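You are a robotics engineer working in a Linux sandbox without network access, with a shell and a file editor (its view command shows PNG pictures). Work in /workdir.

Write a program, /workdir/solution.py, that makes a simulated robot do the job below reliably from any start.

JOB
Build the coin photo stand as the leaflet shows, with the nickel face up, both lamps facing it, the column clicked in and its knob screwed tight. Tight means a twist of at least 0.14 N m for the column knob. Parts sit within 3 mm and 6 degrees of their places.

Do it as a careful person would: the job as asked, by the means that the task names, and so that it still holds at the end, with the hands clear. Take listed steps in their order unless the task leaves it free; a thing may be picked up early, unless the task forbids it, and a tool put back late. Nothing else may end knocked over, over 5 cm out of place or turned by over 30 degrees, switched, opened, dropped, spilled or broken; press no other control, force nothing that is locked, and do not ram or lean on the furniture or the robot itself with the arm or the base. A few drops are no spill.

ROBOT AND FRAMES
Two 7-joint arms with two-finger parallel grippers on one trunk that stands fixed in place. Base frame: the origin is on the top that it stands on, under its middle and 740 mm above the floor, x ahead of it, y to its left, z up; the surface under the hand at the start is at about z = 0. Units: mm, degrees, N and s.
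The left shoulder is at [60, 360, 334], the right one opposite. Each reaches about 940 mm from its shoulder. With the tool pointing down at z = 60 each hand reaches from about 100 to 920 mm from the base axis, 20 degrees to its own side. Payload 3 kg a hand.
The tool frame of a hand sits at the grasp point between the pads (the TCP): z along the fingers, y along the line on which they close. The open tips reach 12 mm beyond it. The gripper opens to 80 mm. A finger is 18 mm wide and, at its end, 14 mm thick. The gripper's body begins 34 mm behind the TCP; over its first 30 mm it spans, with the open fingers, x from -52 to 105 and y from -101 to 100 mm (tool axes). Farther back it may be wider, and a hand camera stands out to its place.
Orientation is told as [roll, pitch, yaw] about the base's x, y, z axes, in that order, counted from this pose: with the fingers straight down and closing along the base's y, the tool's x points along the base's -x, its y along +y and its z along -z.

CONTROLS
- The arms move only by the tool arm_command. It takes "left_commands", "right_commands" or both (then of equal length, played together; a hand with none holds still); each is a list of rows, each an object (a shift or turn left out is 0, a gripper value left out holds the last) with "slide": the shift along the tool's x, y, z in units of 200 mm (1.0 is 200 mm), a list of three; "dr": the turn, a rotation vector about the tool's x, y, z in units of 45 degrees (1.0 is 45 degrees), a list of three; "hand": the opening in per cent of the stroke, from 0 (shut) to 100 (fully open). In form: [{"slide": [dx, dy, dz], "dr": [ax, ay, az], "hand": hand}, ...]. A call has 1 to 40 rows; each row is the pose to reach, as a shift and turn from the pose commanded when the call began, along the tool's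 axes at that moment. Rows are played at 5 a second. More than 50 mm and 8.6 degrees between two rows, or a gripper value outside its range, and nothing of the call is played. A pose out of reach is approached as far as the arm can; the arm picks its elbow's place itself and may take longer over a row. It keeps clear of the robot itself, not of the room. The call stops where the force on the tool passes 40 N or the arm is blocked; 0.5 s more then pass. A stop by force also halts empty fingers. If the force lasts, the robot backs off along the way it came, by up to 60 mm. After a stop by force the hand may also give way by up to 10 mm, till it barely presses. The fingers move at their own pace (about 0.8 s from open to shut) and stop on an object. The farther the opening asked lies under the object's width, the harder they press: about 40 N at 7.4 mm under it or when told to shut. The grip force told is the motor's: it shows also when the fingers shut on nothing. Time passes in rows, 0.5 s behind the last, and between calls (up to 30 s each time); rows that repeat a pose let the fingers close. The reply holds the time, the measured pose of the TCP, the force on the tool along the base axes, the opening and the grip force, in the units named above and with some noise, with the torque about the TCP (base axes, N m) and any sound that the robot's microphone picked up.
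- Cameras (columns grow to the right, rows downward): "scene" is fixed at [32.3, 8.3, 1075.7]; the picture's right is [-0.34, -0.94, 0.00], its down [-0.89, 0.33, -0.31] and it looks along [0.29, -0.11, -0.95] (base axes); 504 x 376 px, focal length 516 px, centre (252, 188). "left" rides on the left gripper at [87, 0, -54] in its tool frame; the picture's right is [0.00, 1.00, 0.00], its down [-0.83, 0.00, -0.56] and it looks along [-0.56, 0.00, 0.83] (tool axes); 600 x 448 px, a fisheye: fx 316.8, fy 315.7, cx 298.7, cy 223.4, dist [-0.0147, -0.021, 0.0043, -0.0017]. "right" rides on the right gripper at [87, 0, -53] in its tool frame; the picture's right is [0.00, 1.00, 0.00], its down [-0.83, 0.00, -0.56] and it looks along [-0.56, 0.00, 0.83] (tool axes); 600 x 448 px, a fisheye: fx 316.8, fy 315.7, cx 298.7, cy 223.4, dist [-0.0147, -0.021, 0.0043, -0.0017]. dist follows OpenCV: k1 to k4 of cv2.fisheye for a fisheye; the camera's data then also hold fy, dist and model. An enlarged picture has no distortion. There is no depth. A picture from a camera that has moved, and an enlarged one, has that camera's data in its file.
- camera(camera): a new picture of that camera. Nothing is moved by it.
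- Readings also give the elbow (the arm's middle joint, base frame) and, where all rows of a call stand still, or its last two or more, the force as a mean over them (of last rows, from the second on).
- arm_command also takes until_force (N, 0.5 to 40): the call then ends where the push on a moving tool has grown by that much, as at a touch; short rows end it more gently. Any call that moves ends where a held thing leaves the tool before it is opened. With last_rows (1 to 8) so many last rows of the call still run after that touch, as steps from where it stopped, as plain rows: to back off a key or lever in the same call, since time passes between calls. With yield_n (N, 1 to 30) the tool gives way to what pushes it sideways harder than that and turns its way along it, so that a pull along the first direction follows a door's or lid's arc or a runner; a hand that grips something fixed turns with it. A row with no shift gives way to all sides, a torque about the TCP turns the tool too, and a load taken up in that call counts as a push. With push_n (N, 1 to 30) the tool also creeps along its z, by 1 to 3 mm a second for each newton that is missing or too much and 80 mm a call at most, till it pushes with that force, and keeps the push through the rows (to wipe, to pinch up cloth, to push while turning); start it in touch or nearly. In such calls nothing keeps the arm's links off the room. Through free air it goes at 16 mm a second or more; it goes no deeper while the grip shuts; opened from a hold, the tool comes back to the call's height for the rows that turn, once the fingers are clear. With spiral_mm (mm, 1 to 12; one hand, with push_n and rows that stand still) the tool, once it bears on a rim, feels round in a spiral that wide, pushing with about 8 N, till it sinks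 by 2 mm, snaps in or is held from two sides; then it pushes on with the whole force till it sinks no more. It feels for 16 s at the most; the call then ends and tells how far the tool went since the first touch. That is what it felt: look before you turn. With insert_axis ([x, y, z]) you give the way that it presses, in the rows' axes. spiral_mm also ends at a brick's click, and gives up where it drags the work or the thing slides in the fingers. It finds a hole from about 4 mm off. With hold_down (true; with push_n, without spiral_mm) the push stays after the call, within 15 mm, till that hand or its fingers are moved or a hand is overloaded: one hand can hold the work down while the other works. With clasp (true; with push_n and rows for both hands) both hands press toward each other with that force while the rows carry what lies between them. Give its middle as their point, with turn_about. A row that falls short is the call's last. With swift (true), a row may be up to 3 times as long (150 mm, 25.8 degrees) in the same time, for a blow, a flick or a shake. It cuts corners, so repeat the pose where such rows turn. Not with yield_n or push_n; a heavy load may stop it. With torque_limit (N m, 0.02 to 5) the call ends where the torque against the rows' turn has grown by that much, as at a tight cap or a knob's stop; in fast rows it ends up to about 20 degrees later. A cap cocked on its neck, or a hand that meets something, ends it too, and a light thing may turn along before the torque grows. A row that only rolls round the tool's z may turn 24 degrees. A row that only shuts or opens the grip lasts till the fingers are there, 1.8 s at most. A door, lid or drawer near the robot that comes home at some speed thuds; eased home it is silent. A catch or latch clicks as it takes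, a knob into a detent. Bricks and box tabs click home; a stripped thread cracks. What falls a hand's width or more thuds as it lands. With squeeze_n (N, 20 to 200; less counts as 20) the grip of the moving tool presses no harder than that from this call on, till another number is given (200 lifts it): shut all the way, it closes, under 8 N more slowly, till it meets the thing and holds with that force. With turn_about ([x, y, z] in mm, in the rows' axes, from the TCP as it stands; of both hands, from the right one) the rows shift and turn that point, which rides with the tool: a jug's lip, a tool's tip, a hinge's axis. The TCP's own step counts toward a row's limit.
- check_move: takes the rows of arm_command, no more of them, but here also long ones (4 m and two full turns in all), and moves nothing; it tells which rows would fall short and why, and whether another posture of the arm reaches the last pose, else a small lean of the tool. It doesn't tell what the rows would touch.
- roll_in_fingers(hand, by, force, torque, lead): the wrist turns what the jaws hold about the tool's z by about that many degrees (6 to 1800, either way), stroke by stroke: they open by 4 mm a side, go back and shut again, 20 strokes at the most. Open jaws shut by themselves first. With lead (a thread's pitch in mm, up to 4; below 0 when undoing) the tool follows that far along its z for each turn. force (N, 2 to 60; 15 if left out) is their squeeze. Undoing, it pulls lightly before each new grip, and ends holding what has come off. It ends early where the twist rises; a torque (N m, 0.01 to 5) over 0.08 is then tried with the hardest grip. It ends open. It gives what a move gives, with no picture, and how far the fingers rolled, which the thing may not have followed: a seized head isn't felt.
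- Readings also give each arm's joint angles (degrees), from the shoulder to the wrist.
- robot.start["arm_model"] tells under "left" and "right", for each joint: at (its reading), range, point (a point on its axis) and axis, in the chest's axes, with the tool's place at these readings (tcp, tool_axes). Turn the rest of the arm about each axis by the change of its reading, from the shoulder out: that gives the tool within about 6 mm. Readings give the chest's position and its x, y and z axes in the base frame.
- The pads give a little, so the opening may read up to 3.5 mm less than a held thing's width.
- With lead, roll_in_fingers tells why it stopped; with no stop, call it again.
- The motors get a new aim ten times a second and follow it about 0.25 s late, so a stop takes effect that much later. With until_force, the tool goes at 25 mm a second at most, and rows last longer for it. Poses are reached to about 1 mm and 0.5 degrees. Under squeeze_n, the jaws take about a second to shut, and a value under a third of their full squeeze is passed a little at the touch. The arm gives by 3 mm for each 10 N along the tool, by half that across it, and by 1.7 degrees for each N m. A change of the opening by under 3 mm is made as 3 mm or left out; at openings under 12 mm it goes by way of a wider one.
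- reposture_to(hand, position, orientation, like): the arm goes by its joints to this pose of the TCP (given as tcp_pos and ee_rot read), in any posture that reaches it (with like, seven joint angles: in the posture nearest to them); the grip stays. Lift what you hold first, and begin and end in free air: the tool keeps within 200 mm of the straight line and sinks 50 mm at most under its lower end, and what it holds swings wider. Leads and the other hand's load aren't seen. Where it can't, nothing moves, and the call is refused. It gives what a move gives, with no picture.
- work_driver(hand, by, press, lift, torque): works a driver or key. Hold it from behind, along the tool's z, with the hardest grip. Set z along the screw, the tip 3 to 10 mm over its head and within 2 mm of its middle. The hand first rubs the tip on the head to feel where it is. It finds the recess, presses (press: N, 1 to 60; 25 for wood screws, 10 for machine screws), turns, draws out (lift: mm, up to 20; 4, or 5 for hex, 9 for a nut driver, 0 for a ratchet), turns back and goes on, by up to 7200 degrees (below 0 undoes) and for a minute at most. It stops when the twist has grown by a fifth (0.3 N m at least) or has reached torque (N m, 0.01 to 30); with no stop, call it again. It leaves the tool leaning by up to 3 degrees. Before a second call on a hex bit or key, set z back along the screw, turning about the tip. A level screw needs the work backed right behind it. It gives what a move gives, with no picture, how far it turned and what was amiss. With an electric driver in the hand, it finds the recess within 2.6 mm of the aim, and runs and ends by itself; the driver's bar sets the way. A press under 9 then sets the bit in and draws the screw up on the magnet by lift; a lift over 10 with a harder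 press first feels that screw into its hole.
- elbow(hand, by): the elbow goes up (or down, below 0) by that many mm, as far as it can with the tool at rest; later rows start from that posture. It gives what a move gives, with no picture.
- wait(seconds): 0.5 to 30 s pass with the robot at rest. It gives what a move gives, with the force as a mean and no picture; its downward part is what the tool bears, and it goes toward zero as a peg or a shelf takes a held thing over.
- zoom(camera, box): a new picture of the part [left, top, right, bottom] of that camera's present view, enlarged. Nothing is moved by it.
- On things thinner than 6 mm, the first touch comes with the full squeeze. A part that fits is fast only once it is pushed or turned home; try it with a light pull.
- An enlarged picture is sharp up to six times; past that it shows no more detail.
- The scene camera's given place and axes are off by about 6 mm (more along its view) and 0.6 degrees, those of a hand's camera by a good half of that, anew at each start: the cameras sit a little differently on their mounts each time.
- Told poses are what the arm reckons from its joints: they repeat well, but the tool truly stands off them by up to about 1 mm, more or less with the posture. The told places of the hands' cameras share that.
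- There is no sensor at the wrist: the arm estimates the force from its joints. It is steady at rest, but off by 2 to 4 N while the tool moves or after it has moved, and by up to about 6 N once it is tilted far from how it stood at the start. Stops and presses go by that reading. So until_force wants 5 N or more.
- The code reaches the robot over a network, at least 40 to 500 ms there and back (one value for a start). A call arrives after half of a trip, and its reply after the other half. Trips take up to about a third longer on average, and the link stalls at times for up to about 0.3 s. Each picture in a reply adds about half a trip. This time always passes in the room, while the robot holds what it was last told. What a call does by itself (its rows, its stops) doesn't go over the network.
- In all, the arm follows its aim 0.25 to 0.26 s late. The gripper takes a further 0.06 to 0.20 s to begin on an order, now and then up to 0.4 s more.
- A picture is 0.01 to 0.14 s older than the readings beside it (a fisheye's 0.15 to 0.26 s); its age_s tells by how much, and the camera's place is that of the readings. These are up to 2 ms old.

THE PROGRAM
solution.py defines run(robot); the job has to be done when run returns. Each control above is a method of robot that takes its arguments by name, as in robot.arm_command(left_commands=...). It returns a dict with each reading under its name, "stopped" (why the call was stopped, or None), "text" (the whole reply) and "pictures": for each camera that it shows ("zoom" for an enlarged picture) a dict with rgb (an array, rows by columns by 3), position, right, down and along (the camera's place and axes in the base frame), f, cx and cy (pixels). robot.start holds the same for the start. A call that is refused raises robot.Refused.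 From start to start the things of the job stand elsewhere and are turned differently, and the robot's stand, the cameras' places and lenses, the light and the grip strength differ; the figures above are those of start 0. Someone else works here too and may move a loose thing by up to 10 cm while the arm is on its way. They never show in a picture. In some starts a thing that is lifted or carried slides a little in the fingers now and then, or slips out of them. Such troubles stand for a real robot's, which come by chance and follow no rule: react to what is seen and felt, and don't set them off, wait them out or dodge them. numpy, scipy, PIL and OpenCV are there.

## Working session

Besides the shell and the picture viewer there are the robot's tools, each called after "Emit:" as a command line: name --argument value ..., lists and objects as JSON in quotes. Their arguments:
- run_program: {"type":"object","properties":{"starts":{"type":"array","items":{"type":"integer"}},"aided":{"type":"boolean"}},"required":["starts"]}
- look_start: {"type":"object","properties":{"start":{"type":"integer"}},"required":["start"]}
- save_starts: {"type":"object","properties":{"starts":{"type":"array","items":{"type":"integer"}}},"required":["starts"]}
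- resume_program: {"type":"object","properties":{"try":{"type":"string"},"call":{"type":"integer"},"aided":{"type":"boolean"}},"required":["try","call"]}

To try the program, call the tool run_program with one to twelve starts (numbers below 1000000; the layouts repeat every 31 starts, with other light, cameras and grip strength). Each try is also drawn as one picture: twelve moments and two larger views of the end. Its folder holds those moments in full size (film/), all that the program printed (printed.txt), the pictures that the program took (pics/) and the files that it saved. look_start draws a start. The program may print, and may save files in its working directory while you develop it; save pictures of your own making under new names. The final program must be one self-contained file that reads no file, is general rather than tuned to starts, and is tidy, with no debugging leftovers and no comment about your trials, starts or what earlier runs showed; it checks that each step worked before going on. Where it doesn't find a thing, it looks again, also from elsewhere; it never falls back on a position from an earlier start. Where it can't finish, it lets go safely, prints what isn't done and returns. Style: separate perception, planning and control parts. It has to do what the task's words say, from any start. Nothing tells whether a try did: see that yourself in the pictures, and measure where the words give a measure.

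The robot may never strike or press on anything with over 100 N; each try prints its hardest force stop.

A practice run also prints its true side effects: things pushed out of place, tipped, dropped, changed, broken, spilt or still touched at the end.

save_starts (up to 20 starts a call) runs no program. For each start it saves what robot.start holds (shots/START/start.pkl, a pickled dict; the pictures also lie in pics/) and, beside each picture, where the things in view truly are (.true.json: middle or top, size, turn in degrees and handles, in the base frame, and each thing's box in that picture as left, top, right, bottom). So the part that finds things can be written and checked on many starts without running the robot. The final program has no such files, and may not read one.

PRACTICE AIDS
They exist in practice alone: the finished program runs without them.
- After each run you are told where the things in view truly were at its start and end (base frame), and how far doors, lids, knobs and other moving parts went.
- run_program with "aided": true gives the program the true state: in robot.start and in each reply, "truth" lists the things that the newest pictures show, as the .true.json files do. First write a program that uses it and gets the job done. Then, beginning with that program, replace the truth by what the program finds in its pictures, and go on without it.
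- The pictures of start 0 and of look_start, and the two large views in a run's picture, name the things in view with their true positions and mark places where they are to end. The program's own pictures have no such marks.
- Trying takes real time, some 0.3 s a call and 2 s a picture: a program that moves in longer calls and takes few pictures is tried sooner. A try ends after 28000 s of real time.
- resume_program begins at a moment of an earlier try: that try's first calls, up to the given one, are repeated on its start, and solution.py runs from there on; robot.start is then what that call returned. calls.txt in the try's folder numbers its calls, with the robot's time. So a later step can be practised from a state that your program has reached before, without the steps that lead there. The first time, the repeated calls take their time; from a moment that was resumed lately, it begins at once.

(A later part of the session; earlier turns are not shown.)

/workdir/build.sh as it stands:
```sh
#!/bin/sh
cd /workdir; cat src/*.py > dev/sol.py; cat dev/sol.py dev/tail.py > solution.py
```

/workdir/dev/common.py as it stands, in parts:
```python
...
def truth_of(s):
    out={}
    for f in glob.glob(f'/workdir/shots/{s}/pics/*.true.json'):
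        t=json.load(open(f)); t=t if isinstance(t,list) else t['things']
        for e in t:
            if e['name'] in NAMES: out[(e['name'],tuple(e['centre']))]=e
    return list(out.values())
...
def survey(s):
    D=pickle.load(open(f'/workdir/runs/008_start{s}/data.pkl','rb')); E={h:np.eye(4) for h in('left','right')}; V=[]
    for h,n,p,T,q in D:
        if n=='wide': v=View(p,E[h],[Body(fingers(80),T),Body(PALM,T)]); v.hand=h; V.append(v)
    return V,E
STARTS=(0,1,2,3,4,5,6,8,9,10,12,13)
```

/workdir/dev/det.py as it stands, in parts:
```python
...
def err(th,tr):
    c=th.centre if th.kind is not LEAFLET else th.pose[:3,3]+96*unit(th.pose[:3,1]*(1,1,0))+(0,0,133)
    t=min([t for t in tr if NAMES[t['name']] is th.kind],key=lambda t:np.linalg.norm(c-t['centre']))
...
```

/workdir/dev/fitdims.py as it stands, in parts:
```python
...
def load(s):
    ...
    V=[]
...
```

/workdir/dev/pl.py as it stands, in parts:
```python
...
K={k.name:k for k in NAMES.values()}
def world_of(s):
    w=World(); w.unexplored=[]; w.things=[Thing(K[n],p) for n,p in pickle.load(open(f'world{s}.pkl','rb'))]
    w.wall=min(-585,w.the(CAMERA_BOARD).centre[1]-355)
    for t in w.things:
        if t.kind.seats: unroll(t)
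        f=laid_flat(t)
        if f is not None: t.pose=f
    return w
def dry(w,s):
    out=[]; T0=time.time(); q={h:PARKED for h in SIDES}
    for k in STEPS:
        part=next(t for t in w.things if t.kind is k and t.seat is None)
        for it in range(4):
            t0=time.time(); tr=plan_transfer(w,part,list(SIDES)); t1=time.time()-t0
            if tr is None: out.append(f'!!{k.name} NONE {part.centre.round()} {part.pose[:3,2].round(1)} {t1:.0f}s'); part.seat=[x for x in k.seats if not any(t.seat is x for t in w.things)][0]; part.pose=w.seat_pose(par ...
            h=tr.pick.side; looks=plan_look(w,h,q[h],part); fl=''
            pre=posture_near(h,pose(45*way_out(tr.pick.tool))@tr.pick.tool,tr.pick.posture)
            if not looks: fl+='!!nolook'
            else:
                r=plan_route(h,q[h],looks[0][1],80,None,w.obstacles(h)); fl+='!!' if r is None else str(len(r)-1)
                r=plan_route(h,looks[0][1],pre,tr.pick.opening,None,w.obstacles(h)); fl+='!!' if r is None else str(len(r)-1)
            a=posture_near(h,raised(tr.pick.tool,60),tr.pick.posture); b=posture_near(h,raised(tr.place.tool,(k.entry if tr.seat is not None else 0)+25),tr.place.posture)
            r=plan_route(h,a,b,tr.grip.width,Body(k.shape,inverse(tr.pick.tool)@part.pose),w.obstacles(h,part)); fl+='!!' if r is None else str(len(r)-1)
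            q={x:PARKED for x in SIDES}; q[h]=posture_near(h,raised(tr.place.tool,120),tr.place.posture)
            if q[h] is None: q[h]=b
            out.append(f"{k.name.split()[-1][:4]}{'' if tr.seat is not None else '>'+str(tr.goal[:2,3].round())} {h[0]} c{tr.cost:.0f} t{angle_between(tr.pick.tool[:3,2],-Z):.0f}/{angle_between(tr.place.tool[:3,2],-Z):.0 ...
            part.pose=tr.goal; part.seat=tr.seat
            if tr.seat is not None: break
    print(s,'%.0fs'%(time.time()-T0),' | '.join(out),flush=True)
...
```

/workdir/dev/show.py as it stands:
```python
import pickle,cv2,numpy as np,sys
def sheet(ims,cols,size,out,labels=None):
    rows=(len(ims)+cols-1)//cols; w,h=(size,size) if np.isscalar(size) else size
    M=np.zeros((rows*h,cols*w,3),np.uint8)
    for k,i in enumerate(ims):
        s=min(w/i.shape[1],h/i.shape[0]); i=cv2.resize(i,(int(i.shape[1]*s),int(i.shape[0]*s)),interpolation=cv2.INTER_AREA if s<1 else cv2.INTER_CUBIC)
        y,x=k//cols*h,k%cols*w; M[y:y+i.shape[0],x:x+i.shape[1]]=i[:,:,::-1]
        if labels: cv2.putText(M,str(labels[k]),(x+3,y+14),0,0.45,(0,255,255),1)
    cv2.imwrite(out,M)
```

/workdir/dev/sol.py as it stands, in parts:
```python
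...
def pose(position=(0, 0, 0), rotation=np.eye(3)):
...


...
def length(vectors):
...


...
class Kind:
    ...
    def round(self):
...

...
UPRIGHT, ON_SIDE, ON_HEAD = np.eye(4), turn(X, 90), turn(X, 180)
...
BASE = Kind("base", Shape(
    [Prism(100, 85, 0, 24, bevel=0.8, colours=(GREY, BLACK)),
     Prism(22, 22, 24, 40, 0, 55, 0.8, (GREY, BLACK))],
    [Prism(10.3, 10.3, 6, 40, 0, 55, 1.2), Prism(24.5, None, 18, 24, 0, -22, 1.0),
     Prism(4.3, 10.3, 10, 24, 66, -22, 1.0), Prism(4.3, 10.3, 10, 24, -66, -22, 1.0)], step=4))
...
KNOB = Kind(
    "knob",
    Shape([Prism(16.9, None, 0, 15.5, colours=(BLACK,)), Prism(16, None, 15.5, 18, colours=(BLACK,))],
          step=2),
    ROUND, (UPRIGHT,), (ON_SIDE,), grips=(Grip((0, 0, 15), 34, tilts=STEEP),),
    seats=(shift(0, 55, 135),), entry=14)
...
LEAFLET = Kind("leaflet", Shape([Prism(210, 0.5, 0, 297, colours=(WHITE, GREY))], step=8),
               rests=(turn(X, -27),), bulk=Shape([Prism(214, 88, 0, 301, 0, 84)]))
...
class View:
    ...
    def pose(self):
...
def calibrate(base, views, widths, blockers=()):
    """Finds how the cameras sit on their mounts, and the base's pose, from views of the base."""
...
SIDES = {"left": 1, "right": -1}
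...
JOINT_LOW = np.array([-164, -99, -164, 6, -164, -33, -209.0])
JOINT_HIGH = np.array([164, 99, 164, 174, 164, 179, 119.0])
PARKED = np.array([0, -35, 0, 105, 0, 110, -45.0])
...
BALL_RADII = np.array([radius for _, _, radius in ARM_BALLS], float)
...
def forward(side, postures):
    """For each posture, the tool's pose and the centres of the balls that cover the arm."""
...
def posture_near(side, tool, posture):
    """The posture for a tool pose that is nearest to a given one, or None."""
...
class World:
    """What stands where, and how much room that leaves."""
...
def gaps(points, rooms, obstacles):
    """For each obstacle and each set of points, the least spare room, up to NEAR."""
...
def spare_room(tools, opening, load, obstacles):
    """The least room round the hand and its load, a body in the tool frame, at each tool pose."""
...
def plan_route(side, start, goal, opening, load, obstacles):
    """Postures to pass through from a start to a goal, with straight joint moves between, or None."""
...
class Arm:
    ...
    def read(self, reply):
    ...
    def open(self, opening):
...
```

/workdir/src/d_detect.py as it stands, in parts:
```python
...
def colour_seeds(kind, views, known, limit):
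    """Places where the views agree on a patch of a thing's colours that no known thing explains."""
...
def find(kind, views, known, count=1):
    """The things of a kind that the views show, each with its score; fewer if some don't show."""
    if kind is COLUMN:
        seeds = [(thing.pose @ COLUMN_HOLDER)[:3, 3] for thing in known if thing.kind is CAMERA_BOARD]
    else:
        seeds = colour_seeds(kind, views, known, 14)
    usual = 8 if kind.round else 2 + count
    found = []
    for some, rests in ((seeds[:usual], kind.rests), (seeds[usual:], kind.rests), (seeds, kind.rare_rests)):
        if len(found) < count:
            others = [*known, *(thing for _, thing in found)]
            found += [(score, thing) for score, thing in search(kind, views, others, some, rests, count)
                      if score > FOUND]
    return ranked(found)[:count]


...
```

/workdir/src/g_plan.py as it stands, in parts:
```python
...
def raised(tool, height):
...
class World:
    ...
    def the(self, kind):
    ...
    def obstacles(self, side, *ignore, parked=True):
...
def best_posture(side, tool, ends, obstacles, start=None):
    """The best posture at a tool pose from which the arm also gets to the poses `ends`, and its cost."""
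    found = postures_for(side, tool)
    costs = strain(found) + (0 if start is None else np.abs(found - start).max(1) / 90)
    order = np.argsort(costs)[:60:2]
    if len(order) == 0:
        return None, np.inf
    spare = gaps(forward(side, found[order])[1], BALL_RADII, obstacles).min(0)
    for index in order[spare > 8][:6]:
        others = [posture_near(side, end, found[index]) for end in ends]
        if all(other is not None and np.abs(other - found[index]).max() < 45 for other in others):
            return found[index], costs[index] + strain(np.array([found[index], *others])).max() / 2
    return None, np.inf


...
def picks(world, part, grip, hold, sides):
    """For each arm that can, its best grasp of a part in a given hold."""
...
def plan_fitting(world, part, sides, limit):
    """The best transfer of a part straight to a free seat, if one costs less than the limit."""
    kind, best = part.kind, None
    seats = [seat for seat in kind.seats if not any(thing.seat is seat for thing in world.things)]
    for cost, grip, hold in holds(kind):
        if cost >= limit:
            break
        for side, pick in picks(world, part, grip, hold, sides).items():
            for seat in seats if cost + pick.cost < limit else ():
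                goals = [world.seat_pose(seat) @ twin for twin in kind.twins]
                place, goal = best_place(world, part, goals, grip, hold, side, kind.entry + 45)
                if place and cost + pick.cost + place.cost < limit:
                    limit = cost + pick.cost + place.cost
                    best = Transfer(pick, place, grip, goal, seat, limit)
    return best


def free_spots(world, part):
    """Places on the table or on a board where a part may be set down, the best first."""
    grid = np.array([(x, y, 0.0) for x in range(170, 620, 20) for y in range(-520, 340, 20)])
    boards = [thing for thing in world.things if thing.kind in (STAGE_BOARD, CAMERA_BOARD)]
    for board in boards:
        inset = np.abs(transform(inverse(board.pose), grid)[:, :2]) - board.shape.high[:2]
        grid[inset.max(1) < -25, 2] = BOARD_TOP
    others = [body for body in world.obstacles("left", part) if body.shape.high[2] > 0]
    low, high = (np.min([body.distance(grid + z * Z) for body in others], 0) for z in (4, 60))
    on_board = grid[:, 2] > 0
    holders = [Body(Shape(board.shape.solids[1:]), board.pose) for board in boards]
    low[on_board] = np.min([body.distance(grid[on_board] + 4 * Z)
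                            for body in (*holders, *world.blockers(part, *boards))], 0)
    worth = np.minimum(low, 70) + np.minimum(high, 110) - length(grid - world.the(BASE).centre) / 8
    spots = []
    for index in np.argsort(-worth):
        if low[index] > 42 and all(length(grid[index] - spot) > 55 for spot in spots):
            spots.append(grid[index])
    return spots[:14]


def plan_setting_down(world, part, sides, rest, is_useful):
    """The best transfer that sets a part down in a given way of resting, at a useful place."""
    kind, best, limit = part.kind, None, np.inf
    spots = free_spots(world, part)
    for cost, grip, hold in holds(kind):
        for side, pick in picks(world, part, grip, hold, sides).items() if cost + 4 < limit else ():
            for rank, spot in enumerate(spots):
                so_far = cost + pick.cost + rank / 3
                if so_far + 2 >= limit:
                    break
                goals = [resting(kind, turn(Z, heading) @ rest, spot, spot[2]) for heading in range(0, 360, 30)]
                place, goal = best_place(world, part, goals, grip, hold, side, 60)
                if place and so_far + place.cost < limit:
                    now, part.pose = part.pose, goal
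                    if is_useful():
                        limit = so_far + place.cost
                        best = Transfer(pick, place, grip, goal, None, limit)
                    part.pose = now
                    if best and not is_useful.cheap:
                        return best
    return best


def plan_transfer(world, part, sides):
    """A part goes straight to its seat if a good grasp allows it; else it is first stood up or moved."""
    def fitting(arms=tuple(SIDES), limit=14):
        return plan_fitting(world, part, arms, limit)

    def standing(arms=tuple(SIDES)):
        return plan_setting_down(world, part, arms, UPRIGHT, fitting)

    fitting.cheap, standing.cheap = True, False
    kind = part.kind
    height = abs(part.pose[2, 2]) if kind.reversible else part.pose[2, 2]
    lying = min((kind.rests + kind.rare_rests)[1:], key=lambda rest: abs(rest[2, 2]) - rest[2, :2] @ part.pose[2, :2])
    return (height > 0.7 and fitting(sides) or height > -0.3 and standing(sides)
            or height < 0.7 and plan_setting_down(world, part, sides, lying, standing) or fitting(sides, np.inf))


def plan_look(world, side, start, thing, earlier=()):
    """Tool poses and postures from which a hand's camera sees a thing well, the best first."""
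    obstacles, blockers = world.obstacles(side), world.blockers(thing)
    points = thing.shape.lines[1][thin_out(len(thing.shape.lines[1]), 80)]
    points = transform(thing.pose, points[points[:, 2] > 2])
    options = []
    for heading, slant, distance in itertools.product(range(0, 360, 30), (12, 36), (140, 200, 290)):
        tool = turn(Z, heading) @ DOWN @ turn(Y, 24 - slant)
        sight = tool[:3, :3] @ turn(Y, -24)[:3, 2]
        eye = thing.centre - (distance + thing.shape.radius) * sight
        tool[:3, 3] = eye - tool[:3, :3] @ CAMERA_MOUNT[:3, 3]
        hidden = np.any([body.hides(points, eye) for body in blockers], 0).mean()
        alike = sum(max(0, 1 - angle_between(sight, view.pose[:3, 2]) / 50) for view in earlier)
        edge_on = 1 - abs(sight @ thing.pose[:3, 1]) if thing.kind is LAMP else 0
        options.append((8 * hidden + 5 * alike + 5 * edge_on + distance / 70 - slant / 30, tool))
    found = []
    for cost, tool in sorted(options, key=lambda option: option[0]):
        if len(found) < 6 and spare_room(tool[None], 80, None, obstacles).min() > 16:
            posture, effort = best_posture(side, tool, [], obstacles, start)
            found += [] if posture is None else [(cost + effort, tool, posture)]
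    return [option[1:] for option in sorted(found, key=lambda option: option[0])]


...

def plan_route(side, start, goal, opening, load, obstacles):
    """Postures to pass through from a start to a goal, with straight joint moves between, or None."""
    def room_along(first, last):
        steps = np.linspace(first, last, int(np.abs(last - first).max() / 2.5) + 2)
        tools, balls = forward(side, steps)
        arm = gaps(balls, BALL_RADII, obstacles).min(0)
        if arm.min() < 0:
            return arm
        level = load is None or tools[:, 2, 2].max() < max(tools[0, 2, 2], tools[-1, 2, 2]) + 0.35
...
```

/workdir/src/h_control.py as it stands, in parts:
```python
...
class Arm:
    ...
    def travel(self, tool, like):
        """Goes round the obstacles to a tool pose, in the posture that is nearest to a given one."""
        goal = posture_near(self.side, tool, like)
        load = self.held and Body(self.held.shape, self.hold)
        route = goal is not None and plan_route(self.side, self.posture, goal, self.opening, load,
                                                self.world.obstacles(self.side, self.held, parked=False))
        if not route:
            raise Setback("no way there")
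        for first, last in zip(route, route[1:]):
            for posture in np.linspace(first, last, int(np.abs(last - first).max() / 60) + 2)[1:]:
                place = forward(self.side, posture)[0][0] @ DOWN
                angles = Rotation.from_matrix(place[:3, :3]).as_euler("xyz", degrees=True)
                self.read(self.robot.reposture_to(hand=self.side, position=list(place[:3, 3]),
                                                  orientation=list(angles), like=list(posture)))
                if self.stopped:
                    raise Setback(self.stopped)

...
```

View /workdir/dev/m.png

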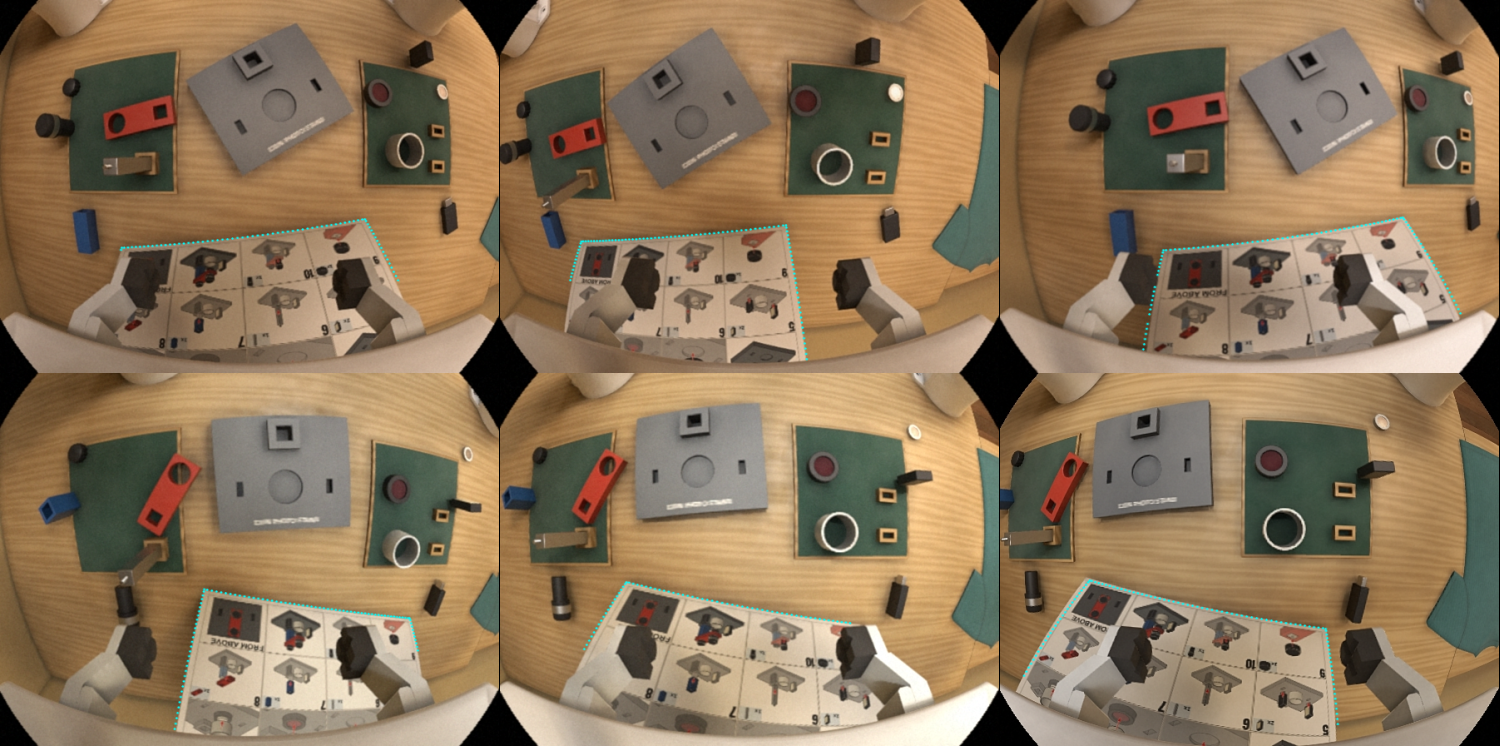

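```bash
cd /workdir && python - <<'E'
p='/workdir/src/d_detect.py'; s=open(p).read()
s=s.replace("""    else:
        seeds = colour_seeds(kind, views, known, 14)
""","""    elif kind is LEAFLET:       # its colour also fills the space behind it
        seeds = [seed - nearer * X for seed in colour_seeds(kind, views, known, 3) for nearer in (130, 50, 210)]
    else:
        seeds = colour_seeds(kind, views, known, 14)
""")
open(p,'w').write(s)
E
./build.sh; cd dev; export OMP_NUM_THREADS=1; cat > t1.py <<'E'
from common import *
from det import err
for s in STARTS:
    V,E=survey(s); tr=truth_of(s); t0=time.time()
    b=find(BASE,V,[])[0][1]; calibrate(b,V,(8,5,3,2,1.2,.8)); t0=time.time()
    r=find(LEAFLET,V,[b]); print(s,[(round(sc,2),np.array(err(t,tr))) for sc,t in r],'%.1f'%(time.time()-t0))
E
cat > t2.py <<'E'
from pl import *
import pl
def dbg(side,start,goal,opening,load,obs):
    r=sol.plan_route(side,start,goal,opening,load,obs)
    if r is None:
        st=np.linspace(start,goal,14); T,B=forward(side,st); g=gaps(B,BALL_RADII,obs)
        print('FAIL',side,start.round(),goal.round(),T[0,:3,3].round(),T[-1,:3,3].round(),'\n  arm',g.min(0).round(),g.argmin(0),'\n  hand',spare_room(T,opening,load,obs).round())
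    return r
pl.plan_route=dbg
for s in (5,9): dry(world_of(s),s)
E
(python t1.py > o1.txt 2>&1 & python t2.py > o2.txt 2>&1; wait); cat o1.txt o2.txt
```

```text
0 [(np.float64(0.73), array([ 1.81,  0.12, -0.39]))] 2.3
1 [(np.float64(0.66), array([2.93, 0.09, 0.16]))] 2.0
2 [(np.float64(0.65), array([1.46, 0.11, 0.37]))] 2.1
3 [(np.float64(0.74), array([1.85, 0.1 , 0.22]))] 2.1
4 [(np.float64(0.71), array([2.36, 0.08, 0.23]))] 1.9
5 [(np.float64(0.74), array([ 0.88,  0.11, -0.37]))] 2.0
6 [(np.float64(0.71), array([ 1.64,  0.09, -0.38]))] 2.0
8 [(np.float64(0.7), array([ 1.87,  0.07, -0.38]))] 1.8
9 [(np.float64(0.67), array([2.63, 0.09, 0.41]))] 2.0
10 [(np.float64(0.72), array([ 2.78,  0.07, -0.05]))] 2.0
12 [(np.float64(0.72), array([2.45, 0.09, 0.18]))] 1.9
13 [(np.float64(0.7), array([1.1, 0.1, 0. ]))] 2.2
FAIL right [  0. -35.   0. 105.   0. 110. -45.] [ 51.  37.  13.  97.   6.  47. -92.] [ 367. -360.  642.] [348. 257. 134.] 
  arm [  25.   25.  -14.  -47.  -74.  -92. -102.  -69.  -24.   23.   25.   25.   25.   25.] [0 0 2 2 2 2 2 2 2 2 0 0 0 0] 
  hand [ 25. -19. -63. -90. -65. -41.  -3.  25.  25.  25.  25.  25.  25.  25.]
FAIL right [ 30.   5.  41. 147.  18.  29. -96.] [ 39.  13.  32. 145. -17.  25.  56.] [199.  75. 148.] [190.  80. 102.] 
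  arm [19. 18. 16. 15. 13. 12. 11. 10.  9.  8.  7.  6.  5.  5.] [8 8 8 8 8 8 8 8 8 8 8 8 8 8] 
  hand [25. 25. 25. 25. 25. 25. 25. 25. 25. 25. 25. 25. 22. 19.]
FAIL right [ 38.  11.  33. 145. -13.  26.  53.] [  40.    9.    8.  147.   -3.   23. -127.] [190.  80. 117.] [354. -22. 106.] 
  arm [ 1. 11. 22. 25. 25. 25. 25. 25. 25. 25. 25. 25. 25. 25.] [8 8 8 0 0 0 0 0 0 0 0 0 0 0] 
  hand [25. 25. 25. 25. 25. 25. 25. 25. 25. 18. 15. 16. 22. 25.]
FAIL left [  0. -35.   0. 105.   0. 110. -45.] [  37.   31.   20.   92.   -6.   70. -152.] [367. 360. 642.] [ 431. -170.  217.] 
  arm [  25.   25.   -6.  -38.  -64.  -85. -100. -100.  -74.  -35.    4.   25.   25.   25.] [0 0 2 2 2 2 2 2 2 2 2 0 0 0] 
  hand [ 25. -15. -54. -76. -75. -62. -34.  -0.  25.  25.  25.  25.  25.  25.]
FAIL left [  59.   28.   18.  109.    4.   47. -108.] [ 53.  36.  31. 128.  31.  -9. -58.] [ 189. -246.  152.] [ 158. -240.   72.] 
  arm [25. 25. 25. 25. 25. 25. 25. 25. 25. 25. 21. 15.  9.  3.] [0 0 0 0 0 0 0 0 0 0 8 8 8 8] 
  hand [25. 22. 18. 13.  8.  4.  1. -3. -7. -5. -3. -1.  2.  7.]
FAIL left [ 54.  34.  30. 129.  31.  -8. -57.] [  29.   19.   13.  112.   -6.   80. -181.] [ 158. -240.   87.] [437.  37. 201.] 
  arm [-0. 20. 25. 25. 25. 25. 25. 25. 25. 25. 25. 25. 25. 25.] [8 8 0 0 0 0 0 0 0 0 0 0 0 0] 
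  hand [-4. 10. 25. 25. 25. 25. 25. 25. 25. 25. 25. 25. 19. 25.]
FAIL right [  44.    8.   26.  137.    6.   45. -144.] [ 43.  12.  29. 145. -13.  25.  53.] [200.  86. 155.] [190.  80. 109.] 
  arm [25. 25. 25. 23. 21. 19. 16. 14. 12. 10.  7.  5.  3.  1.] [0 0 0 8 8 8 8 8 8 8 8 8 8 8] 
  hand [25. 25. 25. 25. 25. 25. 25. 25. 25. 25. 25. 23. 20. 19.]
FAIL right [ 44.   9.  28. 145.  -9.  27.  50.] [  9.   1.  45. 135.  -1.  44.  56.] [190.  80. 124.] [356.  44. 224.] 
  arm [-3.  8. 18. 25. 25. 25. 25. 25. 25. 25. 25. 25. 25. 25.] [8 8 8 0 0 0 0 0 0 0 0 0 0 0] 
  hand [25. 25. 25. 25. 25. 25. 25. 25. 21.  9.  2. 10. 17. 25.]
5 18s stag r c3 t0/0 r412 0+0s | caps l c12 t45/45 r113 4+0s | tube r c1 t0/0 r!!12 0+1s | lamp r c1 t0/0 r111 0+0s | lamp>[190.  80.] r c12 t45/45 r144 3+1s | lamp r c1 t0/0 r1!!!! 0+1s | colu l c1 t0/0 r!!21 0+1s | spac l c4 t0/0 r112 0+0s | arm l c3 t0/0 r112 0+0s | knob l c13 t30/30 r1!!!! 3+1s | came>[190.  80.] r c9 t40/45 r424 1+1s | came r c1 t0/0 r1!!!! 0+1s
FAIL right [  49.  -11.   17.  154.   25.   39. -104.] [ 29.   8.  43. 153. -16.  21. -34.] [209.  17. 196.] [170.  40. 102.] 
  arm [ 25.  23.  20.  16.  13.  10.   7.   3.   0.  -3.  -6.  -9. -12. -15.] [0 8 8 8 8 8 8 8 8 8 8 8 8 8] 
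  hand [25. 25. 25. 25. 25. 25. 25. 25. 25. 25. 25. 25. 18. 10.]
FAIL right [ 31.   4.  42. 154.  -8.  23. -40.] [ 34.  10.  13. 147.  -5.  24. -19.] [170.  40. 117.] [356. -23. 106.] 
  arm [-23. -11.   1.  13.  25.  25.  25.  25.  25.  25.  25.  25.  25.  25.] [8 8 8 8 0 0 0 0 0 0 0 0 0 0] 
  hand [10. 23. 25. 25. 25. 25. 25. 25. 25. 25. 25. 23. 25. 25.]
FAIL left [  0. -35.   0. 105.   0. 110. -45.] [  37.   31.   20.   92.   -5.   70. -152.] [367. 360. 642.] [ 430. -170.  217.] 
  arm [  25.   25.   -6.  -37.  -64.  -85. -100. -100.  -74.  -35.    4.   25.   25.   25.] [0 0 2 2 2 2 2 2 2 2 2 0 0 0] 
  hand [ 25. -15. -54. -76. -75. -62. -34.  -0.  25.  25.  25.  25.  25.  25.]
FAIL left [ 55.  48.   4.  84. -24.  46.  90.] [ 58.  35.  18. 124. -19.  99.   3.] [ 474. -241.   90.] [170.  86.  90.] 
  arm [25. 25. 25. 25. 25. 25. 25. 25. 25. 25. 25. 25. 25. 11.] [0 0 0 0 0 0 0 0 0 0 0 0 0 8] 
  hand [ 23.   7.  -7.  -8.  -8. -19. -26. -30. -31. -27. -20.  -9.   6.  11.]
FAIL right [ 17.  14.  57. 142. -23.  32. -87.] [ 50.  -3.  10. 137.   1.  46.  78.] [170. 100. 137.] [304.  63. 238.] 
  arm [-4.  3. 10. 17. 24. 25. 25. 25. 25. 25. 25. 25. 25. 25.] [8 8 8 8 8 0 0 0 0 0 0 0 0 0] 
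  hand [25. 25. 25. 25. 25. 25. 25. 20.  7. -5. -8.  1.  8. 16.]
9 19s stag r c3 t0/0 r412 1+0s | caps r c10 t10/30 r122 3+0s | tube r c1 t0/0 r112 0+0s | lamp r c2 t0/0 r111 0+0s | lamp>[170.  40.] l c15 t45/45 r312 1+0s | lamp r c1 t0/0 r4!!!! 0+1s | colu l c2 t0/0 r!!22 0+1s | spac>[170. 100.] l c14 t15/75 r13!! 9+1s | spac r c4 t0/0 r42!! 0+0s | arm l c3 t0/0 r412 0+0s | knob l c4 t0/0 r111 0+0s | came l c1 t0/0 r111 0+0s
```

```bash
cd /workdir && python - <<'E'
p='/workdir/src/g_plan.py'; s=open(p).read()
i=s.index("def plan_route(")
s=s[:i]+'''class Router:
    """Finds a way for an arm from one posture to another, as straight moves of its joints."""

    def __init__(self, side, start, goal, opening, load, obstacles):
        self.side, self.ends = side, np.array([start, goal])
        self.opening, self.load, self.obstacles = opening, load, obstacles
        self.room_at_ends = self.room(self.ends)

    def room(self, postures):
        tools, balls = forward(self.side, postures)
        arm = gaps(balls, BALL_RADII, self.obstacles).min(0) + 8
        return np.minimum(arm, spare_room(tools, self.opening, self.load, self.obstacles))

    def is_free(self, route):
        """Whether a route keeps its distance; near an end that is tight it may keep less."""
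        for first, last in zip(route, route[1:]):
            steps = np.linspace(first, last, int(np.abs(last - first).max() / 2.5) + 2)
            from_ends = np.abs(steps[:, None] - self.ends).max(2)
            needed = np.minimum(20, (self.room_at_ends + 0.4 * from_ends).min(1) - 2)
            if any(np.any(self.room(steps[some]) < needed[some]) for some in (slice(0, None, 5), slice(None))):
                return False
        return True

    def exits(self, posture):
        """The free ways from a posture straight up, the shortest first."""
        tool = forward(self.side, posture)[0][0]
        higher = (posture_near(self.side, raised(tool, height), posture) for height in (60, 130, 210))
        return [[posture], *([posture, end] for end in higher if end is not None and self.is_free([posture, end]))]

    def plan(self):
        if self.is_free(self.ends):
            return list(self.ends)
        ups, downs = (self.exits(end) for end in self.ends)
        for up, down in sorted(itertools.product(range(len(ups)), range(len(downs))), key=sum)[1:]:
            if self.is_free([ups[up][-1], downs[down][-1]]):
                return ups[up] + downs[down][::-1]
        route = self.grow(ups, downs)
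        return route and self.shorten(route)

    def grow(self, ups, downs):
        """Grows branches from both ends in random directions till two of them can be joined."""
        chance, middle = np.random.default_rng(0), self.ends.mean(0)
        for attempt in range(400):
            mine, theirs = (ups, downs) if attempt % 2 else (downs, ups)
            aim = np.clip(middle + chance.normal(0, 15 + attempt / 8, 7), JOINT_LOW + 10, JOINT_HIGH - 10)
            branch = min(mine, key=lambda branch: length(branch[-1] - aim))
            aim = branch[-1] + (aim - branch[-1]) * min(1, 50 / length(aim - branch[-1]))
            if self.is_free([branch[-1], aim]):
                mine.append([*branch, aim])
                other = min(theirs, key=lambda branch: length(branch[-1] - aim))
                if self.is_free([aim, other[-1]]):
                    return mine[-1] + other[::-1] if mine is ups else other + mine[-1][::-1]
        return None

    def shorten(self, route):
        short = route[:1]
        while len(route) > 1:
            skip = next(index for index in range(len(route) - 1, 0, -1)
                        if index == 1 or self.is_free([route[0], route[index]]))
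            route = route[skip:]
            short.append(route[0])
        return short
'''
s=s.replace("""    for index in order[spare > 8][:6]:
        others = [posture_near(side, end, found[index]) for end in ends]
        if all(other is not None and np.abs(other - found[index]).max() < 45 for other in others):
""","""    for index in order[spare > 18][:6]:
        others = [posture_near(side, end, found[index]) for end in ends]
        if all(other is not None and np.abs(other - found[index]).max() < 45
               and gaps(forward(side, other)[1], BALL_RADII, obstacles).min() > 10 for other in others):
""")
s=s.replace("""    worth = np.minimum(low, 70) + np.minimum(high, 110) - length(grid - world.the(BASE).centre) / 8
""","""    worth = (np.minimum(low, 70) + np.minimum(high, 110) - length(grid - world.the(BASE).centre) / 8
             - np.maximum(0, 280 - grid[:, 0]))
""")
s=s.replace("""        if cost >= limit:
            break
        for side, pick in picks(world, part, grip, hold, sides).items():
""","""        if cost >= limit or kind is KNOB and hold[2, 2] > -0.999:
            continue
        for side, pick in picks(world, part, grip, hold, sides).items():
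""")
s=s.replace('''def plan_setting_down(world, part, sides, rest, is_useful):
    """The best transfer that sets a part down in a given way of resting, at a useful place."""''','''def plan_setting_down(world, part, sides, rest, is_useful, first_will_do=False):
    """The best transfer that sets a part down in a given way of resting, at a useful place."""''')
s=s.replace("if best and not is_useful.cheap:","if best and first_will_do:")
i=s.index("def plan_transfer("); j=s.index("def plan_look(")
s=s[:i]+'''def plan_transfer(world, part, sides):
    """A part goes straight to its seat if a good grasp allows it; else it is first stood up or moved."""
    def fitting(arms=tuple(SIDES), limit=20):
        return plan_fitting(world, part, arms, limit)

    def standing(arms=tuple(SIDES)):
        return plan_setting_down(world, part, arms, UPRIGHT, fitting)

    kind = part.kind
    height = abs(part.pose[2, 2]) if kind.reversible else part.pose[2, 2]
    lying = min((kind.rests + kind.rare_rests)[1:], key=lambda rest: abs(rest[2, 2]) - rest[2, :2] @ part.pose[2, :2])
    return (height > -0.3 and (fitting(sides) or standing(sides))
            or height < 0.7 and plan_setting_down(world, part, sides, lying, standing, True)
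            or fitting(sides, np.inf))


'''+s[j:]
open(p,'w').write(s)
p='/workdir/src/h_control.py'; s=open(p).read()
s=s.replace("""        route = goal is not None and plan_route(self.side, self.posture, goal, self.opening, load,
                                                self.world.obstacles(self.side, self.held, parked=False))""","""        obstacles = self.world.obstacles(self.side, self.held, parked=False)
        route = goal is not None and Router(self.side, self.posture, goal, self.opening, load, obstacles).plan()""")
open(p,'w').write(s)
p='/workdir/dev/pl.py'; s=open(p).read()
s=s.replace("def world_of","def plan_route(*a): return Router(*a).plan()\ndef world_of")
s=s.replace("pose(45*way_out","pose(30*way_out")
open(p,'w').write(s)
E
./build.sh; cd dev; export OMP_NUM_THREADS=1; (python pl.py 0 1 2 3 4 5 > o1.txt 2>&1 & python pl.py 6 8 9 10 12 13 > o2.txt 2>&1; wait); cat o1.txt o2.txt
```

```text
0 17s stag r c3 t0/0 r311 1+0s | caps r c8 t16/0 r121 3+0s | tube l c1 t0/0 r312 0+0s | lamp>[ 552. -249.] r c7 t0/0 r324 2+1s | lamp r c11 t60/30 r123 0+1s | lamp r c5 t0/0 r122 0+0s | colu l c1 t0/0 r512 0+0s | spac l c4 t0/0 r112 0+0s | arm l c2 t0/0 r112 0+0s | knob>[ 550. -280.] l c11 t30/30 r122 3+0s | knob r c3 t0/0 r313 0+0s | came l c5 t15/15 r311 1+1s
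1 9s stag r c3 t0/0 r211 1+1s | caps r c5 t0/0 r112 1+0s | tube r c1 t0/0 r112 0+0s | lamp r c4 t15/15 r112 0+0s | lamp>[550. 320.] l c13 t45/45 r311 2+0s | lamp l c3 t0/0 r111 0+0s | colu r c2 t0/0 r312 0+0s | spac l c12 t45/45 r412 1+1s | arm l c3 t0/0 r122 0+0s | knob l c7 t0/0 r131 0+0s | came l c1 t0/0 r111 0+0s
2 6s stag r c3 t0/0 r212 0+0s | caps r c6 t0/0 r133 1+0s | tube r c1 t0/0 r112 0+0s | lamp l c1 t0/0 r211 0+0s | lamp l c15 t60/30 r113 0+0s | colu r c2 t0/0 r312 0+0s | spac l c5 t0/0 r412 0+0s | arm l c3 t0/0 r112 0+0s | knob l c5 t0/0 r111 0+0s | came l c2 t0/0 r121 0+0s
3 23s stag l c3 t0/0 r311 1+0s | caps r c7 t0/0 r322 2+0s | tube l c1 t0/0 r312 0+0s | lamp>[370. 300.] l c12 t15/75 r133 4+0s | lamp r c2 t0/0 r311 0+1s | lamp l c6 t15/15 r222 0+0s | colu l c3 t0/0 r112 0+0s | spac r c10 t30/30 r312 1+0s | arm l c3 t0/0 r412 0+0s | knob>[350. 300.] r c12 t45/45 r212 6+1s | knob l c7 t0/0 r312 0+0s | came r c10 t25/60 r313 3+0s
4 7s stag l c3 t0/0 r311 1+0s | caps r c6 t0/0 r311 1+0s | tube l c1 t0/0 r322 0+0s | lamp l c15 t60/30 r113 0+0s | lamp l c1 t0/0 r111 0+0s | colu l c3 t0/0 r121 0+0s | spac l c4 t0/0 r112 0+0s | !!camera arm NONE [ 206. -337.   15.] [-0.2 -0.   1. ] 1s | knob r c7 t0/0 r212 0+0s | came r c5 t15/15 r122 1+0s
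5 16s stag r c3 t0/0 r212 0+0s | caps l c12 t45/45 r112 4+0s | tube r c1 t0/0 r212 0+0s | lamp r c1 t0/0 r111 0+0s | lamp r c15 t45/45 r223 1+0s | colu l c1 t0/0 r521 0+0s | spac l c4 t0/0 r112 0+0s | arm l c3 t0/0 r112 0+0s | knob>[ 370. -440.] r c17 t60/60 r111 5+0s | knob r c6 t0/0 r213 0+0s | came r c10 t40/45 r223 3+1s
6 14s stag l c3 t0/0 r311 1+0s | caps r c9 t1/30 r321 5+0s | tube l c1 t0/0 r312 0+0s | !!lamp NONE [517. 130.  18.] [ 1.  0. -0.] 0s | lamp r c2 t0/0 r411 0+0s | colu l c4 t15/15 r511 0+1s | spac r c13 t45/45 r322 1+0s | arm l c4 t0/0 r323 0+0s | !!knob NONE [ 211. -481.   13.] [0.4 0.1 0.9] 3s | came r c6 t15/15 r222 1+0s
8 6s stag r c3 t0/0 r423 0+0s | caps r c6 t0/0 r132 1+0s | tube r c1 t0/0 r112 0+0s | lamp r c1 t0/0 r112 0+0s | lamp r c7 t15/15 r122 0+1s | colu l c1 t0/0 r421 0+0s | spac l c6 t0/0 r112 1+0s | arm l c2 t0/0 r112 0+0s | knob l c7 t0/0 r111 0+0s | came l c2 t0/0 r112 0+0s
9 8s stag r c3 t0/0 r212 1+0s | caps r c10 t10/30 r122 3+0s | tube r c1 t0/0 r112 0+0s | lamp r c2 t0/0 r111 0+0s | lamp l c16 t60/30 r323 0+0s | colu l c2 t0/0 r122 0+0s | spac r c16 t15/75 r323 1+1s | arm l c3 t0/0 r411 0+0s | knob l c4 t0/0 r111 0+0s | came l c1 t0/0 r111 0+0s
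10 22s stag l c4 t0/0 r321 1+0s | caps l c8 t0/0 r121 3+0s | tube l c1 t0/0 r122 0+0s | lamp>[ 450. -100.] r c15 t15/75 r423 4+0s | lamp l c1 t0/0 r322 0+1s | lamp r c7 t0/0 r322 0+1s | colu l c4 t15/15 r511 0+1s | spac r c13 t30/60 r224 1+0s | arm l c5 t0/0 r412 0+1s | knob>[ 570. -480.] r c12 t30/30 r422 4+0s | knob r c6 t0/0 r232 0+0s | came r c8 t15/15 r122 3+0s
12 11s stag r c3 t0/0 r322 1+0s | caps r c10 t31/30 r122 4+0s | tube r c1 t0/0 r112 0+0s | lamp r c1 t0/0 r111 0+0s | lamp l c1 t0/0 r212 0+0s | colu l c1 t0/0 r121 0+0s | spac l c19 t30/60 r123 1+0s | arm l c8 t15/15 r312 0+0s | knob>[550. 240.] l c10 t15/15 r124 2+1s | knob l c3 t0/0 r122 0+0s | came l c1 t0/0 r111 0+0s
13 9s stag r c3 t0/0 r411 0+0s | caps r c10 t24/30 r122 3+0s | tube r c1 t0/0 r112 0+0s | lamp l c3 t0/0 r221 0+0s | lamp r c1 t0/0 r622 0+0s | colu l c2 t0/0 r422 0+0s | spac l c4 t0/0 r112 0+0s | arm l c3 t0/0 r112 0+0s | knob>[ 570. -180.] l c10 t15/15 r123 1+0s | knob r c3 t0/0 r512 0+0s | came l c1 t0/0 r421 0+1s
```

Emit:
run_program --starts '[8]'

```text
start 8: the program ran to its end; ended at 4 s after 4 calls; force stops 0; side effects: none; picture: runs/010_start8/film.png
truly, at the start (base frame, mm): photo stand base middle [320.0, 67.0, 20.0], turned -175.0 degrees; coin stage middle [236.0, 221.0, 18.0], turned 59.0 degrees; nickel capsule middle [243.0, 315.0, 13.0], turned 45.0 degrees; diffuser tube middle [356.0, 277.0, 28.0], turned -169.0 degrees; plug-in lamp middle [261.0, 419.0, 36.0], turned 3.0 degrees; plug-in lamp middle [310.0, 192.0, 44.0], turned 154.0 degrees; height spacer middle [160.0, -81.0, 38.0], turned 180.0 degrees; camera arm middle [318.0, -130.0, 18.0], turned 177.0 degrees; macro camera middle [349.0, -308.0, 49.0], turned 60.0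 degrees; square column middle [405.0, -155.0, 80.0], turned -90.0 degrees; column knob middle [242.0, -308.0, 18.0], turned -14.0 degrees; photo stand leaflet middle [628.0, 51.0, 133.0], turned -83.0 degrees; stage parts board middle [335.0, 295.0, 11.0], turned -90.0 degrees; camera parts board middle [335.0, -220.0, 14.0], turned -90.0 degrees
truly, at the end (base frame, mm): photo stand base middle [320.0, 67.0, 20.0], turned -175.0 degrees; coin stage middle [236.0, 221.0, 18.0], turned 59.0 degrees; nickel capsule middle [243.0, 315.0, 13.0], turned 45.0 degrees; diffuser tube middle [356.0, 277.0, 28.0], turned -169.0 degrees; plug-in lamp middle [261.0, 419.0, 36.0], turned 3.0 degrees; plug-in lamp middle [310.0, 192.0, 44.0], turned 154.0 degrees; height spacer middle [160.0, -81.0, 38.0], turned 180.0 degrees; camera arm middle [318.0, -130.0, 18.0], turned 177.0 degrees; square column middle [405.0, -155.0, 80.0], turned -90.0 degrees; column knob middle [242.0, -308.0, 18.0], turned -14.0 degrees; photo stand leaflet middle [628.0, 51.0, 133.0], turned -83.0 degrees; stage parts board middle [335.0, 295.0, 11.0], turned -90.0 degrees; camera parts board middle [335.0, -220.0, 14.0], turned -90.0 degrees
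CRASH getattr(s.r, name)(**k)
             ~~~~~~~~~~~~~~~~~~^^^^^
           ~~~~~~~~~~~~^^
Refused: it found no way there; nothing moved
```

```bash
cd /workdir/runs/010_start8 && cut -c1-420 log.txt | head -30
```

```text
1 t1 arm_ l {'left_commands': 3} [581.8 335.7 329.9] [ 0. -0.  0.] w 79.9 g 0.1 F [ 2.1 -0.2 -0.5]   left joints allow a turn about the tool's z of: [210.0, -110.0]
2 t2 arm_ r {'right_commands': 1} [ 561.3 -190.5  330. ] [0. 0. 0.] w 79.9 g 0.1 F [ 0.6 -1.7 -0.9]   right joints allow a turn about the tool's z of: [100.0, -220.0]
3 t4 repo r {} [360.3  37.8 364.6] [ 13. -14.  28.] w 79.9 g 0.0 F [ 2.   0.3 -0.2] dq2  
4 reposture_to REFUSED it found no way there; nothing moved
Traceback (most recent call last):
  File "solution.py", line 1622, in run
    try: _run(spy)
         ~~~~^^^^^
  File "solution.py", line 1582, in run
    Builder(robot).build()
    ~~~~~~~~~~~~~~~~~~~~^^
  File "solution.py", line 1570, in build
    self.explore()
    ~~~~~~~~~~~~^^
  File "solution.py", line 1459, in explore
    views = self.survey()
  File "solution.py", line 1448, in survey
    arm = self.use(side)
  File "solution.py", line 1442, in use
    arm.park()
    ~~~~~~~~^^
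  File "solution.py", line 1384, in park
    self.travel(forward(self.side, PARKED)[0][0], PARKED)
    ~~~~~~~~~~~^^^^^^^^^^^^^^^^^^^^^^^^^^^^^^^^^^^^^^^^^^
  File "solution.py", line 1377, in travel
    self.read(self.robot.reposture_to(hand=self.side, position=list(place[:3, 3]),
              ~~~~~~~~~~~~~~~~~~~~~~~^^^^^^^^^^^^^^^^^^^^^^^^^^^^^^^^^^^^^^^^^^^^^
  File "solution.py", line 1596, in call
```

```bash
cd /workdir/dev; cat > t1.py <<'E'
from common import *
for q in ([0,-35,0,105,0,110,-45],[0,-35,0,135,0,80,-45],[0,-35,0,130,0,85,-45],[0,-40,0,140,0,80,0],[0,-30,0,135,0,75,-45]):
    T,B=forward('right',np.array(q,float)); print(q,T[0,:3,3],T[0,:3,2],B[0,[2,9,12]].round().tolist())
w=World(); st=pickle.load(open('/workdir/shots/8/start.pkl','rb'))
w.postures={h:np.array(st[h+'_joint angles']) for h in SIDES}
for h in SIDES:
    T=forward(h,w.postures[h])[0][0]; T[2,3]=330; w.postures[h]=posture_near(h,T,w.postures[h])
r=Router('right',w.postures['right'],PARKED,80,None,w.obstacles('right',parked=False)).plan()
for q in r: print(q.round(),forward('right',q)[0][0,:3,3])
E
python t1.py; grep -rn "shelf" /workdir/dev/*.py | head
```

```text
[0, -35, 0, 105, 0, 110, -45] [ 366.96 -360.    642.03] [-0.  0. -1.] [[-54.0, -305.0, 640.0], [279.0, -295.0, 849.0], [367.0, -360.0, 854.0]]
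[0, -35, 0, 135, 0, 80, -45] [ 426.82 -360.    447.74] [ 0.  0. -1.] [[-54.0, -305.0, 640.0], [339.0, -295.0, 655.0], [427.0, -360.0, 660.0]]
[0, -35, 0, 130, 0, 85, -45] [ 424.06 -360.    481.89] [-0.  0. -1.] [[-54.0, -305.0, 640.0], [336.0, -295.0, 689.0], [424.0, -360.0, 694.0]]
[0, -40, 0, 140, 0, 80, 0] [ 400.57 -360.    436.67] [ 0.  0. -1.] [[-80.0, -305.0, 629.0], [313.0, -295.0, 644.0], [401.0, -360.0, 649.0]]
[0, -30, 0, 135, 0, 75, -45] [ 453.72 -360.    422.22] [ 0.  0. -1.] [[-27.0, -305.0, 649.0], [366.0, -295.0, 629.0], [454.0, -360.0, 634.0]]
[ 14.  -3.   4. 122.   0.  61.  18.] [ 561.31 -190.93  330.  ]
[ 30. -19.  20. 138.  20.  44.   8.] [360.37  38.22 365.58]
[  7. -59.  -6. 104.  37.  76.  15.] [ 240.67 -286.73  896.68]
[  0. -35.   0. 105.   0. 110. -45.] [ 366.96 -360.    642.03]
/workdir/dev/sol.py:1045:    """The table, the walls, the shelf and the robot's fixed parts."""
```

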